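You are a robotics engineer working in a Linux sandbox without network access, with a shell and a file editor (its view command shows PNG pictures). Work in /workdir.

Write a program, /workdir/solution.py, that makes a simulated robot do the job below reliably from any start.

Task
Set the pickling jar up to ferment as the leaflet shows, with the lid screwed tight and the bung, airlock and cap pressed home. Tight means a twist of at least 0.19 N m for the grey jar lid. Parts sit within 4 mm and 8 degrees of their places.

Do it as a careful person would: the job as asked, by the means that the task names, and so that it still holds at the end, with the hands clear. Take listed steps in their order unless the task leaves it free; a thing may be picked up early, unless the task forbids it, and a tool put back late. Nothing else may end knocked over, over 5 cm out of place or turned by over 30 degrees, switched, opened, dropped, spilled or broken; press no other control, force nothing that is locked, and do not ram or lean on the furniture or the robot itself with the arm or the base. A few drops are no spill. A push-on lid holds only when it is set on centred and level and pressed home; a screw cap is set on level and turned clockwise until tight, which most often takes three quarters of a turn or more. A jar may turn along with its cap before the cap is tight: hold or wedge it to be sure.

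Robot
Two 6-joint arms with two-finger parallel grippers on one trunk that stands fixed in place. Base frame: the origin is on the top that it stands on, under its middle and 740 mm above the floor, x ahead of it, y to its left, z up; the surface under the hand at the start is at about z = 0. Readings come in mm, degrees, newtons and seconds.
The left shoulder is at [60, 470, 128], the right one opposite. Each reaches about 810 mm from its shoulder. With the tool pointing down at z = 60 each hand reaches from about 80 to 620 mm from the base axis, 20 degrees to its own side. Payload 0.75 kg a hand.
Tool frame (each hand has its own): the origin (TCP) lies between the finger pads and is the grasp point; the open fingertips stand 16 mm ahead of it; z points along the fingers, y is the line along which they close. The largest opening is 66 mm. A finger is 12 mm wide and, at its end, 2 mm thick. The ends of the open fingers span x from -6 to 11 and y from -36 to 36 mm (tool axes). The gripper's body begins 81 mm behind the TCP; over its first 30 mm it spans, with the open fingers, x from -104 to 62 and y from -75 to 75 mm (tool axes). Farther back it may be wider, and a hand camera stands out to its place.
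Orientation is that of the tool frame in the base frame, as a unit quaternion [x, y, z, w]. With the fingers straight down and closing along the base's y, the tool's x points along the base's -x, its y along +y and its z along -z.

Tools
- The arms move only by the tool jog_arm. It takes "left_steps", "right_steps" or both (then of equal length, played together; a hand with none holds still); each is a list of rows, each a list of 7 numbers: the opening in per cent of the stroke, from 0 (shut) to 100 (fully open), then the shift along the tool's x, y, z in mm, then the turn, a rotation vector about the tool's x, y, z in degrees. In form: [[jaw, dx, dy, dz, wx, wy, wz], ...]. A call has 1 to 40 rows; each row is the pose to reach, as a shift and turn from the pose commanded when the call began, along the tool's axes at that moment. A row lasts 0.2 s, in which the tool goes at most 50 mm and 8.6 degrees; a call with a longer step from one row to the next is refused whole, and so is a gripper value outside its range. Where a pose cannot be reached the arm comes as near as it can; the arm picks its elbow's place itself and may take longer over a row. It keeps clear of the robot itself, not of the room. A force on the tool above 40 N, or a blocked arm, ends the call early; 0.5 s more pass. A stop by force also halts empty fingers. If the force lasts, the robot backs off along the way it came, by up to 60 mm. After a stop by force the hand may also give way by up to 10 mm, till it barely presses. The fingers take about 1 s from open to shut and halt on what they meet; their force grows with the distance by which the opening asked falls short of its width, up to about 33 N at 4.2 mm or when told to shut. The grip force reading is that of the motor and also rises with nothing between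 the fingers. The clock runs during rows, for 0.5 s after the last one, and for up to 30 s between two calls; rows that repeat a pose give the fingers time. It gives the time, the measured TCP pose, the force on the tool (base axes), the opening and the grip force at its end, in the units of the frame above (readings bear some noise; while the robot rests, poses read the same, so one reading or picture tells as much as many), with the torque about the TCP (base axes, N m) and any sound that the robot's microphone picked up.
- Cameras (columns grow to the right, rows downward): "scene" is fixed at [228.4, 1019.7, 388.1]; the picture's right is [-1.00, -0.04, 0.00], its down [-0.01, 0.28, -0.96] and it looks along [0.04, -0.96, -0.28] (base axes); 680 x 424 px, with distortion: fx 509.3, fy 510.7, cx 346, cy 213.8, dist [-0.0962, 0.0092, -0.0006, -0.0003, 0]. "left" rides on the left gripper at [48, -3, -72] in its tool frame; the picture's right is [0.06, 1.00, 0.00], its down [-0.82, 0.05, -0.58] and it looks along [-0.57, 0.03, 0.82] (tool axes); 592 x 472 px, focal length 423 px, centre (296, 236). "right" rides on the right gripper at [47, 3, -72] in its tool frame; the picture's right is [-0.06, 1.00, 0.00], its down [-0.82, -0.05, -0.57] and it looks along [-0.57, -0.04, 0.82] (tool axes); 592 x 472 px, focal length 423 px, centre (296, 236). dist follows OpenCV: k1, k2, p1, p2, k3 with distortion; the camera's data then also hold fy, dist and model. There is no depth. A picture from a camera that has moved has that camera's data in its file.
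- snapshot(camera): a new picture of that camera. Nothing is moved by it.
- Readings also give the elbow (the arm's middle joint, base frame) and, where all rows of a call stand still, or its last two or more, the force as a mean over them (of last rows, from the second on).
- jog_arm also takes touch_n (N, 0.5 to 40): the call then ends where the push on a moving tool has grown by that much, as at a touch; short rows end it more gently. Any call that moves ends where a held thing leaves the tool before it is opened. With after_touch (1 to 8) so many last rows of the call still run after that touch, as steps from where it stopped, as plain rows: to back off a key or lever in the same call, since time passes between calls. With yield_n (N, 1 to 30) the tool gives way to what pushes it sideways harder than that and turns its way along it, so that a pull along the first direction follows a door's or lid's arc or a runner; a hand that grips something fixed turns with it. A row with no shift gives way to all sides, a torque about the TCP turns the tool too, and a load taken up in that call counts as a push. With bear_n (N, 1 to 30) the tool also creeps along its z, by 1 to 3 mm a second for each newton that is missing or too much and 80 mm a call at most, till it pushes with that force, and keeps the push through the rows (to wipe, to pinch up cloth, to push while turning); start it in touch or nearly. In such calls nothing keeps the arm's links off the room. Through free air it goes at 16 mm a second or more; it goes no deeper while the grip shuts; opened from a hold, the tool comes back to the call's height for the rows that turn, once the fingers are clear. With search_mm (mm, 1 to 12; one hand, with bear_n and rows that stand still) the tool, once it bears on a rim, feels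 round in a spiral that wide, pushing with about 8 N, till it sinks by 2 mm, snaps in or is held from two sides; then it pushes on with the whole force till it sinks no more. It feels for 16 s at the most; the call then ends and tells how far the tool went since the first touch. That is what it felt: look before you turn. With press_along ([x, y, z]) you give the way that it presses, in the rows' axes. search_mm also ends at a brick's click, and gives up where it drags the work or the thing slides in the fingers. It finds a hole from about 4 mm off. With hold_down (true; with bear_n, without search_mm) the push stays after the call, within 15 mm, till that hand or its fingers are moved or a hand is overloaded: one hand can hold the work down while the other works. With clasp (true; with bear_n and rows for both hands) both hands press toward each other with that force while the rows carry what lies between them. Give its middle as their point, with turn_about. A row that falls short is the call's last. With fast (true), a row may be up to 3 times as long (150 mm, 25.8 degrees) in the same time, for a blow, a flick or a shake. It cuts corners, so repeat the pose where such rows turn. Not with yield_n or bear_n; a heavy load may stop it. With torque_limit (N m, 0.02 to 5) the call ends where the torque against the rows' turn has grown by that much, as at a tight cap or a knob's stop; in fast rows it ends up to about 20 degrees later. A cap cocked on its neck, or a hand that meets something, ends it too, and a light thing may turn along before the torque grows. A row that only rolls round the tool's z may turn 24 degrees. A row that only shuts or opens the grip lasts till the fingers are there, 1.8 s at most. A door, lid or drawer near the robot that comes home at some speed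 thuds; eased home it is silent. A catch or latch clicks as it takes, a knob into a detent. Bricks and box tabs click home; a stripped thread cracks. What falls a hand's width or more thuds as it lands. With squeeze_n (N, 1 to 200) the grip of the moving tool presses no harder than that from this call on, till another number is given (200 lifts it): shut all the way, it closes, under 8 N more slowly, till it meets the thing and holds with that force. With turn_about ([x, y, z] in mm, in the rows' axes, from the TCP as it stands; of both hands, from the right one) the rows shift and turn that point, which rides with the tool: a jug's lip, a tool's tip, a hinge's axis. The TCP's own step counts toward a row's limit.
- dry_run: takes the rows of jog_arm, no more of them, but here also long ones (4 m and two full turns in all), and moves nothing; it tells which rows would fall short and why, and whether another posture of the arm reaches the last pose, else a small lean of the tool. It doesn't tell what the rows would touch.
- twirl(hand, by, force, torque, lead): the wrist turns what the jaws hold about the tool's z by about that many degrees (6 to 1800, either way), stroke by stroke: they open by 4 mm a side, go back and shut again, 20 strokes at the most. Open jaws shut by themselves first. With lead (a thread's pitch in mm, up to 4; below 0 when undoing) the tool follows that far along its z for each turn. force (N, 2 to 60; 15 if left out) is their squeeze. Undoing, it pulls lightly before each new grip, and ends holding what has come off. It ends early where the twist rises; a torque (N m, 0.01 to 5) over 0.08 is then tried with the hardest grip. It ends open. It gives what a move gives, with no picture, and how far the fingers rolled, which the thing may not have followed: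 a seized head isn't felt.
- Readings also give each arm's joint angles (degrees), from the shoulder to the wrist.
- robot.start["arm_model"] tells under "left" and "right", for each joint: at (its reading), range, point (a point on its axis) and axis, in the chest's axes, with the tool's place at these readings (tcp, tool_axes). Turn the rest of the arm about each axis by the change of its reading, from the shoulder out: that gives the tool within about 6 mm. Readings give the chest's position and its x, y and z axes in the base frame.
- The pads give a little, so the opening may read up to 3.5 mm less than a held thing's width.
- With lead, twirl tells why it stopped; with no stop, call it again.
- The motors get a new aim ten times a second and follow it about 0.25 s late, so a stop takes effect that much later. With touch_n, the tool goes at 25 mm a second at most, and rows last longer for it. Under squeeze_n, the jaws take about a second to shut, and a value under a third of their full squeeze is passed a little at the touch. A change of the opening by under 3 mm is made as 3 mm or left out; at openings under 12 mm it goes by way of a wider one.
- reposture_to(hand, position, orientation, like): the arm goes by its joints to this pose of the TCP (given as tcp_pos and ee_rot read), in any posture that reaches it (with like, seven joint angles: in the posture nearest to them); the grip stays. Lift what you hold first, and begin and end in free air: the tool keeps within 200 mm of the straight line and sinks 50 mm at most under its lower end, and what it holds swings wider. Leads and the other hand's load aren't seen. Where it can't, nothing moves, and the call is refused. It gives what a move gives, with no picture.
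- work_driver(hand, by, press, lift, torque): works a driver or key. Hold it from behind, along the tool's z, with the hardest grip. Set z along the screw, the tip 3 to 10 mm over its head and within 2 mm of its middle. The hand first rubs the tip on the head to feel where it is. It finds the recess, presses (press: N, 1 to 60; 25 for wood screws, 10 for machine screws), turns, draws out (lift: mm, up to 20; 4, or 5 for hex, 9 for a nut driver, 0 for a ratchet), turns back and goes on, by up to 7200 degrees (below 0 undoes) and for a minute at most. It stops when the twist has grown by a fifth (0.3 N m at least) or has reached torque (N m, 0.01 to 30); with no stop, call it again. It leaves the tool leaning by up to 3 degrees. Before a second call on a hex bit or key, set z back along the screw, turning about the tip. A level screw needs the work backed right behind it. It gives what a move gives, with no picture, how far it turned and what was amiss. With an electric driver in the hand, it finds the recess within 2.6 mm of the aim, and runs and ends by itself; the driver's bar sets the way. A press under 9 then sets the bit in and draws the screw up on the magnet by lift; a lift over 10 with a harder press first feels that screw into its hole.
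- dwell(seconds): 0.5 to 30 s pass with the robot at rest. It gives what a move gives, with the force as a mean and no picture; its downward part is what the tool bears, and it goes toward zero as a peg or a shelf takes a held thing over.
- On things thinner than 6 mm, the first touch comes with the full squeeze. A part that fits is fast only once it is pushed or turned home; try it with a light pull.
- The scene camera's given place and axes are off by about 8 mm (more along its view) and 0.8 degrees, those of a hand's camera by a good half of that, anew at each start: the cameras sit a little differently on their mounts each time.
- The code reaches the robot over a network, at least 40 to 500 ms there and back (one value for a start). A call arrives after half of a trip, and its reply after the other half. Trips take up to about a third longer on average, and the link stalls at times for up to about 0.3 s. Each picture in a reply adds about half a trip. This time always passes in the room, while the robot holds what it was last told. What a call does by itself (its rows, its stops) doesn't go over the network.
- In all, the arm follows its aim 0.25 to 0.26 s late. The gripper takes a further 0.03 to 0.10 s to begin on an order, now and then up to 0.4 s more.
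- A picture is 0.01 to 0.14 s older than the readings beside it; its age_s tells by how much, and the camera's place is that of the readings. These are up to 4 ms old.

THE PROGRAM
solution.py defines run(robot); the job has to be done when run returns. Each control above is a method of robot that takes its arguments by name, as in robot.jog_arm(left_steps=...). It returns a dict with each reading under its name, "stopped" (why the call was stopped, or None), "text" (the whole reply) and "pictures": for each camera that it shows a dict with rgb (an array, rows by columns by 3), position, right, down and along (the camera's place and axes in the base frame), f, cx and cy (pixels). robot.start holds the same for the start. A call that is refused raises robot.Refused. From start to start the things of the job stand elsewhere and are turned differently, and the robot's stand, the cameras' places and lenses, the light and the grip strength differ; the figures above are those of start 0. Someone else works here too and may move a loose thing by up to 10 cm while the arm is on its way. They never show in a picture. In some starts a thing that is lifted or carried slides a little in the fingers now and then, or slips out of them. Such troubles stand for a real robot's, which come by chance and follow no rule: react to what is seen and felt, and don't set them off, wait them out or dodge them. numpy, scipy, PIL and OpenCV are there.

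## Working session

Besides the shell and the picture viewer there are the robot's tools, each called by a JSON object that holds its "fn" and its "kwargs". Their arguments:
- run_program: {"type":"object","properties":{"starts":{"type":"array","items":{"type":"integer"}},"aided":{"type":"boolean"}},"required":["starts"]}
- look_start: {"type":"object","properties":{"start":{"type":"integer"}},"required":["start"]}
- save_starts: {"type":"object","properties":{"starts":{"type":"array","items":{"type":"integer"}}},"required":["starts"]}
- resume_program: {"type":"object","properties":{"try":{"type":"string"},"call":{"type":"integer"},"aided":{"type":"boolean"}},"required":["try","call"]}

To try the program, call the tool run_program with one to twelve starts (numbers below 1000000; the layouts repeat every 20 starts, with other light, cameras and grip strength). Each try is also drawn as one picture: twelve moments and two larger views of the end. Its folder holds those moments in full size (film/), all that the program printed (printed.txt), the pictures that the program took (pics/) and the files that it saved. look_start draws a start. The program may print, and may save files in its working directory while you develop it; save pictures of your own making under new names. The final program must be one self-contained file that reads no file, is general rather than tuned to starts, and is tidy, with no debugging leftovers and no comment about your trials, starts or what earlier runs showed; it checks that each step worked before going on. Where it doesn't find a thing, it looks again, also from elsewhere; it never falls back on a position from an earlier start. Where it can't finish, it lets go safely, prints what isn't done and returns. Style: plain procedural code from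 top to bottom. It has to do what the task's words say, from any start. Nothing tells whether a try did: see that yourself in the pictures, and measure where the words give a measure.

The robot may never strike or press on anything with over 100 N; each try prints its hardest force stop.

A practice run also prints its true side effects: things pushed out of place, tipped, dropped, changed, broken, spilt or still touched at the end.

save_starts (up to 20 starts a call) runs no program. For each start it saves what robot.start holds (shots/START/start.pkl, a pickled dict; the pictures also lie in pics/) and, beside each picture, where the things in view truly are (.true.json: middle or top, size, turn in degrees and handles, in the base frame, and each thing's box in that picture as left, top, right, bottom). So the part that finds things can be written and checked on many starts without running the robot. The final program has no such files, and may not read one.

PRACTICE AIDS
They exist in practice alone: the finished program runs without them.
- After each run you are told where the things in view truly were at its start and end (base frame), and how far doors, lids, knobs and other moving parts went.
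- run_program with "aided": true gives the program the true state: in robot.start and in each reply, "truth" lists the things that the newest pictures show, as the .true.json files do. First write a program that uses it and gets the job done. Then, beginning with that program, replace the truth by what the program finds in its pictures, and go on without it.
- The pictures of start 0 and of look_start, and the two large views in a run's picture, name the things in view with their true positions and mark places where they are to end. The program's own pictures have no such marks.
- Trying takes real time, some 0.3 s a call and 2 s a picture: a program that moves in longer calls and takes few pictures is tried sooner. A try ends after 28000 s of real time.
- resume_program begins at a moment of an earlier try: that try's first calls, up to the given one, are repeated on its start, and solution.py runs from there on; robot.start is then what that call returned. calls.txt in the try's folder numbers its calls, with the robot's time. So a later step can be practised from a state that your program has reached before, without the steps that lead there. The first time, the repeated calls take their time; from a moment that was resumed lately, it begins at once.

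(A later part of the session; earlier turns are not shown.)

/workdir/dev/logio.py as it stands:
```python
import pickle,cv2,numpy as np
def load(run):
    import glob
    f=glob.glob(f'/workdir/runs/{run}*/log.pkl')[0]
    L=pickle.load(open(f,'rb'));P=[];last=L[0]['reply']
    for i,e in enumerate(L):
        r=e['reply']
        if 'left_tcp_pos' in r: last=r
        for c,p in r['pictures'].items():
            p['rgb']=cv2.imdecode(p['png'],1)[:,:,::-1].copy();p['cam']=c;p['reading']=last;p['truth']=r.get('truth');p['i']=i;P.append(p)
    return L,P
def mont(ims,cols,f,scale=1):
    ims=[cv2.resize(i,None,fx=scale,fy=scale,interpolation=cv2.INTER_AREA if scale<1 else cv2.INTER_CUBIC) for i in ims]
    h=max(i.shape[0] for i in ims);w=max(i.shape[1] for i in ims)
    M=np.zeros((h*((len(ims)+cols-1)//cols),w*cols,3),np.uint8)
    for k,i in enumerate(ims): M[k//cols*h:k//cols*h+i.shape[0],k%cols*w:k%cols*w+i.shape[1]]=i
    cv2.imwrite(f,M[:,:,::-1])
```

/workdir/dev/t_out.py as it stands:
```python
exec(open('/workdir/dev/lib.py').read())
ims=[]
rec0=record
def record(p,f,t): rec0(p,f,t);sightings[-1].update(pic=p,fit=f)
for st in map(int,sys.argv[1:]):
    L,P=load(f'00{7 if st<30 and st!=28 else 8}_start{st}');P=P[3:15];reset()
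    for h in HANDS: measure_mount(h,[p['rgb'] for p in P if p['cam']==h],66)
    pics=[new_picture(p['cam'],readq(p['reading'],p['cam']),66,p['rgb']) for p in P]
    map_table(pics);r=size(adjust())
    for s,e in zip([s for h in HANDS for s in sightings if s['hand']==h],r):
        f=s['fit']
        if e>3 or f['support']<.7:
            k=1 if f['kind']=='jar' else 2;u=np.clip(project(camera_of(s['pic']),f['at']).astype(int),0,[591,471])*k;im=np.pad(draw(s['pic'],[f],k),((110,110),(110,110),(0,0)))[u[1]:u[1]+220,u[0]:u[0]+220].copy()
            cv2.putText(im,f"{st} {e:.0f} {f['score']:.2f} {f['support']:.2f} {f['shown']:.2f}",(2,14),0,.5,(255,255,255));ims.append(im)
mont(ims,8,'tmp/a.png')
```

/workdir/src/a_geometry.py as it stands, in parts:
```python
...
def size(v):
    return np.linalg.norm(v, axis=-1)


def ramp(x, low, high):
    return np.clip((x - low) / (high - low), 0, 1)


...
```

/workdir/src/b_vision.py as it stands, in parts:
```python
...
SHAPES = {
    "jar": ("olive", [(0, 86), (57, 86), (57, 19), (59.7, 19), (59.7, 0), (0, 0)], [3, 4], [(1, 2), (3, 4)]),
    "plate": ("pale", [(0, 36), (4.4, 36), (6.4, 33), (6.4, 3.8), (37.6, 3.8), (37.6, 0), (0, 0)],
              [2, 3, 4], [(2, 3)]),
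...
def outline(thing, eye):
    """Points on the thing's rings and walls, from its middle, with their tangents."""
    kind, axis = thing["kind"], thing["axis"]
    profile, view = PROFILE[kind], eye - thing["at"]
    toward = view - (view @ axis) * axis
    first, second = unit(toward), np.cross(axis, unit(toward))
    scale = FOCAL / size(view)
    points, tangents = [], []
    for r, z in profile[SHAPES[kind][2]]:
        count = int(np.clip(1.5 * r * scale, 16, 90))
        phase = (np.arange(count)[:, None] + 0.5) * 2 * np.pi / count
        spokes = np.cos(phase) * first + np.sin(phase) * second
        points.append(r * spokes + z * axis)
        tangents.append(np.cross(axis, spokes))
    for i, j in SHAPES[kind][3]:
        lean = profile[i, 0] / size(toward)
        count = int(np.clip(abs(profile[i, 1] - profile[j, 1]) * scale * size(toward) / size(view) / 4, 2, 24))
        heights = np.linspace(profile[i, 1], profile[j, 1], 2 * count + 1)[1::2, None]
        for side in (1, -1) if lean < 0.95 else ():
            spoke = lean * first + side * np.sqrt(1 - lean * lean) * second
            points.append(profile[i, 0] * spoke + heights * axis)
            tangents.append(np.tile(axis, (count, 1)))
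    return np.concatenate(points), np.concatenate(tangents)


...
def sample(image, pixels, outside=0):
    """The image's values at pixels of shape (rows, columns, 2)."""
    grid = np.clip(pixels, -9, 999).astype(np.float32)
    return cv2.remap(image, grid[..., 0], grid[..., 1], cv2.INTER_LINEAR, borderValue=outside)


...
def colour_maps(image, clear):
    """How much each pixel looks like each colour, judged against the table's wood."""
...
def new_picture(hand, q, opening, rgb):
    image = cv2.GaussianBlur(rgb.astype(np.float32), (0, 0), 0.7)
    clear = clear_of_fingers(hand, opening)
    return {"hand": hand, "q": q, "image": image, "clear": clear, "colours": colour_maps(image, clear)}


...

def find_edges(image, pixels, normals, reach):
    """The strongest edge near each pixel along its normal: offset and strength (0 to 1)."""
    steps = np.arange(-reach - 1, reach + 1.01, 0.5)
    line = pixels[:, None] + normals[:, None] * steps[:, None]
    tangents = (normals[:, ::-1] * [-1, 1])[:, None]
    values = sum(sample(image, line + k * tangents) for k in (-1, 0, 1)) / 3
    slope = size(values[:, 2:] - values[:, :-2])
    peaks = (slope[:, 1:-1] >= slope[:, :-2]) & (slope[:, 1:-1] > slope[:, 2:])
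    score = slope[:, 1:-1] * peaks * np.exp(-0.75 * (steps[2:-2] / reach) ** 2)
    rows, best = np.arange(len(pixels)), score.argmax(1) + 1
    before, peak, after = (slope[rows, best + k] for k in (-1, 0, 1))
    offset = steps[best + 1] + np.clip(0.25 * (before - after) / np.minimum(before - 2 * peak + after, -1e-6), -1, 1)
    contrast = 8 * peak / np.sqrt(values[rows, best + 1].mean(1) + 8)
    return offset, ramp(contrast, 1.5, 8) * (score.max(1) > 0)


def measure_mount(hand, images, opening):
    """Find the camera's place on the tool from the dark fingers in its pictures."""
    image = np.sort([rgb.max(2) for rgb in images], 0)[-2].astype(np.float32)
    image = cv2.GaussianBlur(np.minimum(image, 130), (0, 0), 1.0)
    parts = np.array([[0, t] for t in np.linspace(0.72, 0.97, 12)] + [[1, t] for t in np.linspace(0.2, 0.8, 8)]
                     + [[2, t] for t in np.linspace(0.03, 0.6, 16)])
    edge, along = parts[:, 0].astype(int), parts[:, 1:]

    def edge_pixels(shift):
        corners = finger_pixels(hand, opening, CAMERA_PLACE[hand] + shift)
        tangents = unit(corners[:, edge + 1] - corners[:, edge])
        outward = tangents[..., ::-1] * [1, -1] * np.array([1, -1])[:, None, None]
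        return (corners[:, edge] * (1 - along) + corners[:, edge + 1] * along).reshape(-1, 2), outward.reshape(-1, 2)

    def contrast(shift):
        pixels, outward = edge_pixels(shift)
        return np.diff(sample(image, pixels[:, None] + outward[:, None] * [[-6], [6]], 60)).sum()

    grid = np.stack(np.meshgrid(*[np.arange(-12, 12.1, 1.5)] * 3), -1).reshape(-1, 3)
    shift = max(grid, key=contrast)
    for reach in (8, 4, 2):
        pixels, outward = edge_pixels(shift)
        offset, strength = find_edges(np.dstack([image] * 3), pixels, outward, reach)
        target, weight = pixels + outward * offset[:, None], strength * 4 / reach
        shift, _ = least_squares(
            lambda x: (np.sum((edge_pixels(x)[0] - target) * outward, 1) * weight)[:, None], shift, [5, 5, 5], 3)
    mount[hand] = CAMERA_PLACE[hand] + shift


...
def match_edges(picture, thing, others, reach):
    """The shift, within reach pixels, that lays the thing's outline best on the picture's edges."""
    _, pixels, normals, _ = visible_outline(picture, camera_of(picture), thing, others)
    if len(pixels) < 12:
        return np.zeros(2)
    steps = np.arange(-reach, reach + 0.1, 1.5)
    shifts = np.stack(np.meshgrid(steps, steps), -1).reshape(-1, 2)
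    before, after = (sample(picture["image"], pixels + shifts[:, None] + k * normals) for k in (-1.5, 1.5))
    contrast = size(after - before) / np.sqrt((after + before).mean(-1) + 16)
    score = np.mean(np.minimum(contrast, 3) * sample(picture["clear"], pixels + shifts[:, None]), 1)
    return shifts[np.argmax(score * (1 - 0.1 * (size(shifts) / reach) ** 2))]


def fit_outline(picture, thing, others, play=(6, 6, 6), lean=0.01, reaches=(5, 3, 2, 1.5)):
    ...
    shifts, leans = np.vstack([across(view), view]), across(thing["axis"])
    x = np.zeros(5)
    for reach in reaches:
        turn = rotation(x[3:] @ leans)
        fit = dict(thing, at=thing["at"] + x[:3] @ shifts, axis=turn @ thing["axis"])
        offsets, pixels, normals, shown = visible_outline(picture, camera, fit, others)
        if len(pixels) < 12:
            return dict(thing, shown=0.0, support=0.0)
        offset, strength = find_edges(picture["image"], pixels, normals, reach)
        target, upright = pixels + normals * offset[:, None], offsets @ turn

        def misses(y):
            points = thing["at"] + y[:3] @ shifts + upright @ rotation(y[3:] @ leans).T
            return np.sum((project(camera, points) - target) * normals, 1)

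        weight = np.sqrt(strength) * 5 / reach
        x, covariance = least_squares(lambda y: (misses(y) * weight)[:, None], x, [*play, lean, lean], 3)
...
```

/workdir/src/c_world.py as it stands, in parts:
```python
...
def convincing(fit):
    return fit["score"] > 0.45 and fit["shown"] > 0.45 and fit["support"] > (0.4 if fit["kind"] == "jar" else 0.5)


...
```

View /workdir/tmp/a.png

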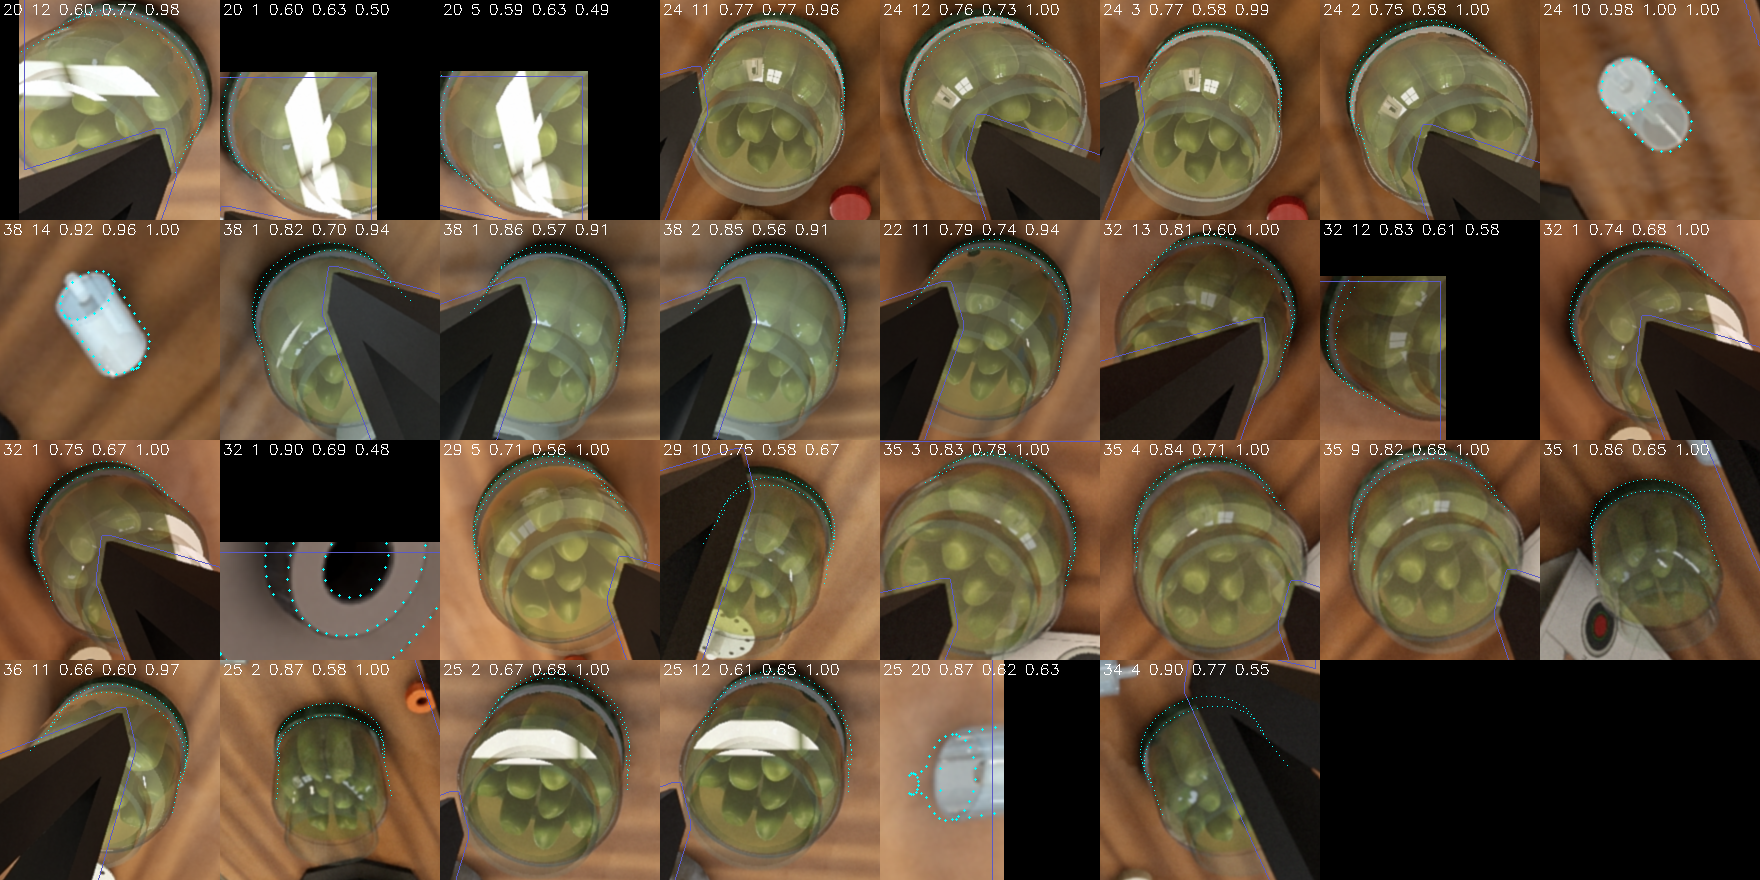

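```bash
cd /workdir; cat > tmp/v1.py <<'E'
import sys;sys.path.insert(0,'dev')
from logio import *
g=lambda im:(255*(im/255.)**.8).astype(np.uint8)
L,P=load('005');a=P[3]['rgb'][30:330,170:470];b=P[6]['rgb'][20:320,140:440];c=P[4]['rgb'][50:350,160:460]
L,P=load('008_start36');d=P[5]['rgb'][0:300,280:580];e=P[7]['rgb'][20:320,70:370]
L,P=load('007_start26');f=P[3+21]['rgb'][172:472,50:350]
mont([g(x) for x in(a,b,c,d,e,f)],3,'tmp/a.png',2)
E
python3 tmp/v1.py
```

```text
(no output)
```

View /workdir/tmp/a.png

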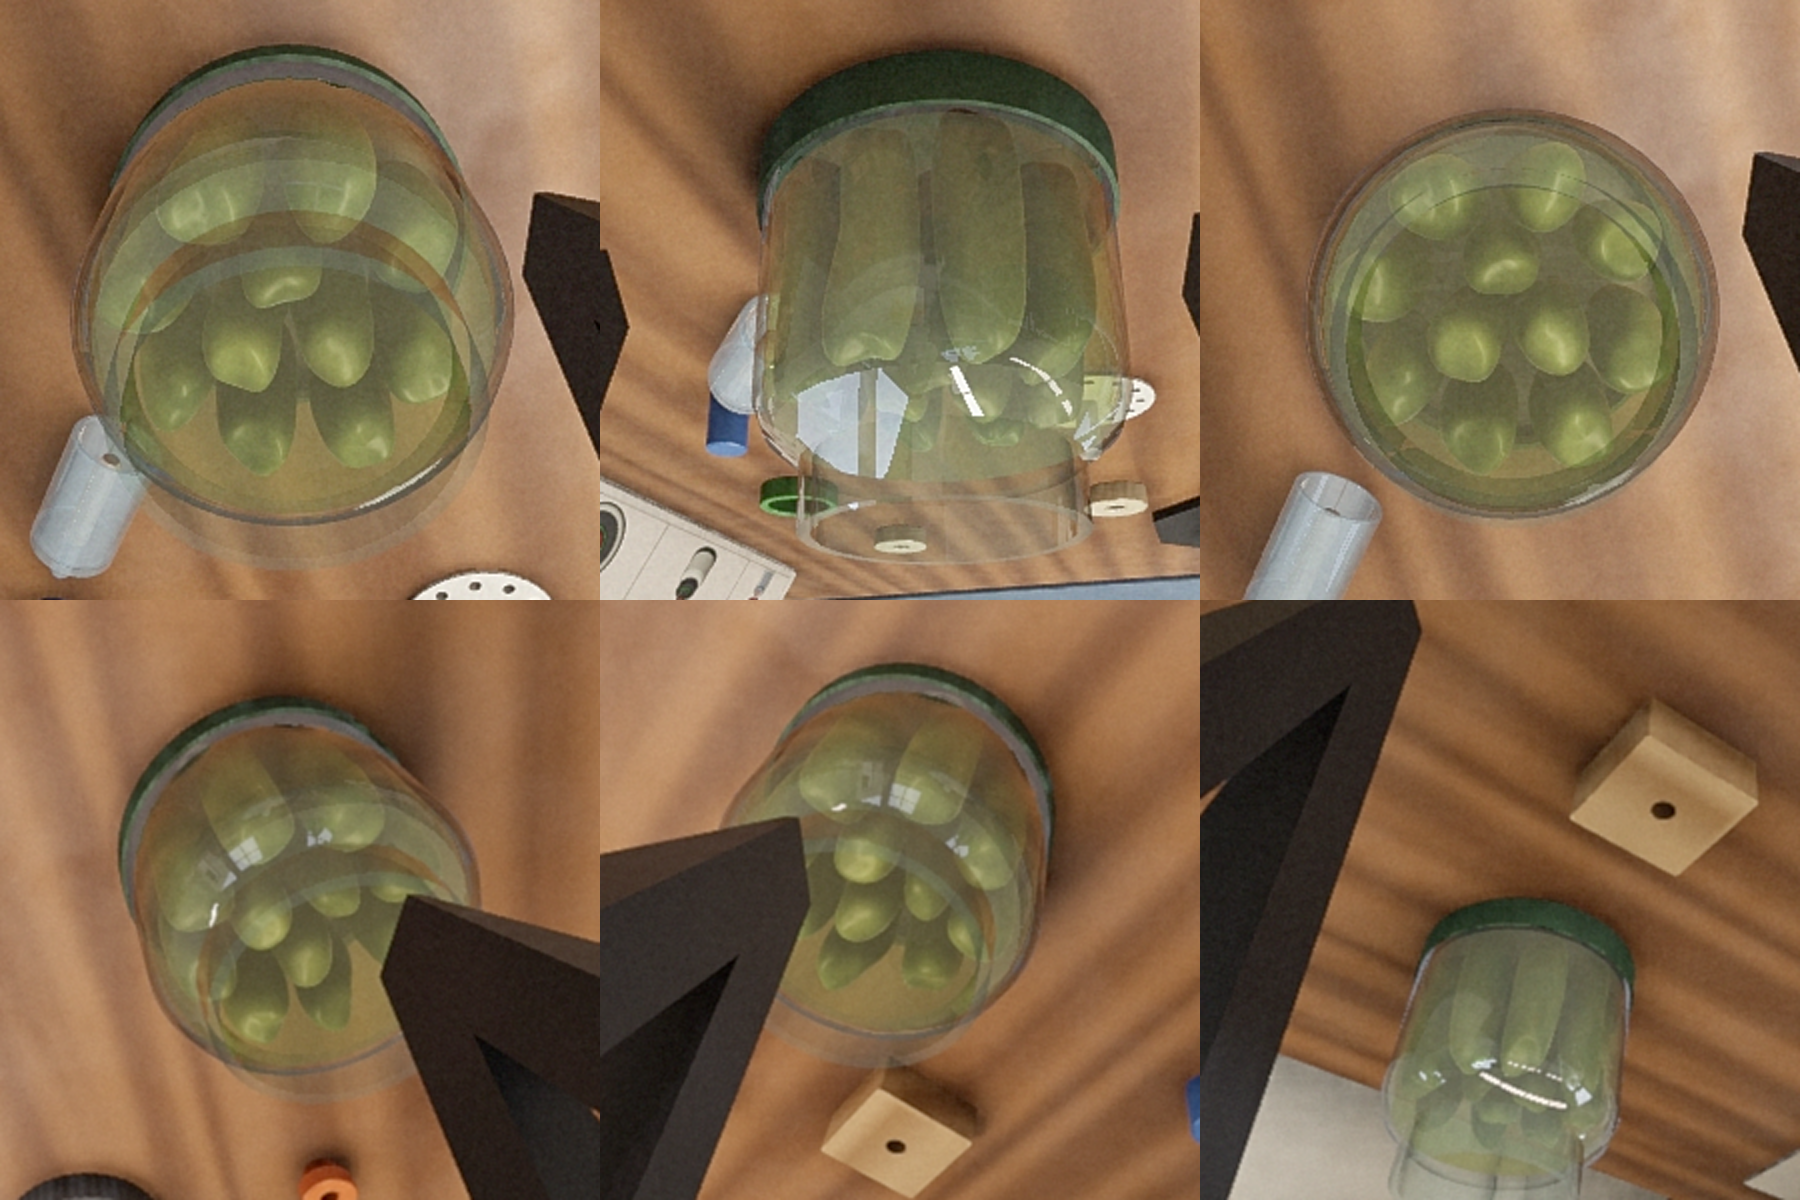

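```bash
cd /workdir/src; python3 - <<'E'
s=open('b_vision.py').read()
s=s.replace("[3, 4], [(1, 2), (3, 4)]),\n    \"plate\"","[4], [(3, 4)]),\n    \"plate\"")
s=s.replace("tangents.append(np.tile(axis, (count, 1)))","tangents.append(np.tile(side * axis, (count, 1)))")
s=s.replace('''    return {"hand": hand, "q": q, "image": image, "clear": clear, "colours": colour_maps(image, clear)}
''','''    redness = cv2.GaussianBlur(150 * np.log((image[..., 0] + 8) / (image[..., 1] + 8)), (0, 0), 0.7)
    return {"hand": hand, "q": q, "image": image, "redness": redness, "clear": clear,
            "colours": colour_maps(image, clear)}


def edge_image(picture, kind):
    """The glass jar has no firm edge but where its green foot meets the wood."""
    return picture["redness" if kind == "jar" else "image"]


def contrast(before, after):
    """How unlike two samples are; samples of one channel count only where they rise."""
    if before.ndim == 2:
        return np.maximum(after - before, 0) / 10
    return size(after - before) / np.sqrt((after + before).mean(-1) / 2 + 8)
''')
s=s.replace("    slope = size(values[:, 2:] - values[:, :-2])\n","    slope = size(values[:, 2:] - values[:, :-2]) if image.ndim == 3 else values[:, 2:] - values[:, :-2]\n")
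s=s.replace('''    contrast = 8 * peak / np.sqrt(values[rows, best + 1].mean(1) + 8)
    return offset, ramp(contrast, 1.5, 8) * (score.max(1) > 0)''','''    return offset, ramp(contrast(values[:, :-2], values[:, 2:])[rows, best], 0.2, 1) * (score.max(1) > 0)''')
s=s.replace('''    before, after = (sample(picture["image"], pixels + shifts[:, None] + k * normals) for k in (-1.5, 1.5))
    contrast = size(after - before) / np.sqrt((after + before).mean(-1) + 16)
    score = np.mean(np.minimum(contrast, 3) * sample(picture["clear"], pixels + shifts[:, None]), 1)
''','''    image, places = edge_image(picture, thing["kind"]), pixels + shifts[:, None]
    steepness = contrast(sample(image, places - 1.5 * normals), sample(image, places + 1.5 * normals))
    score = np.mean(np.minimum(steepness, 4) * sample(picture["clear"], places), 1)
''')
s=s.replace('find_edges(picture["image"], pixels, normals, reach)','find_edges(edge_image(picture, thing["kind"]), pixels, normals, reach)')
s=s.replace("def contrast(shift):","def step_up(shift):").replace("key=contrast)","key=step_up)").replace("find_edges(np.dstack([image] * 3), pixels","find_edges(image, pixels")
open('b_vision.py','w').write(s)
s=open('c_world.py').read()
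s=s.replace('''fit["support"] > (0.4 if fit["kind"] == "jar" else 0.5)''','''fit["support"] > 0.65''')
open('c_world.py','w').write(s)
E
cd ..; sed -i "s/if e>3 or f\['support'\]<.7:/if e>3 or f['kind']=='jar':/" dev/t_out.py; python3 dev/t_out.py 20 24 38 22 32 29 35 36 25 34
```

```text
(no output)
```

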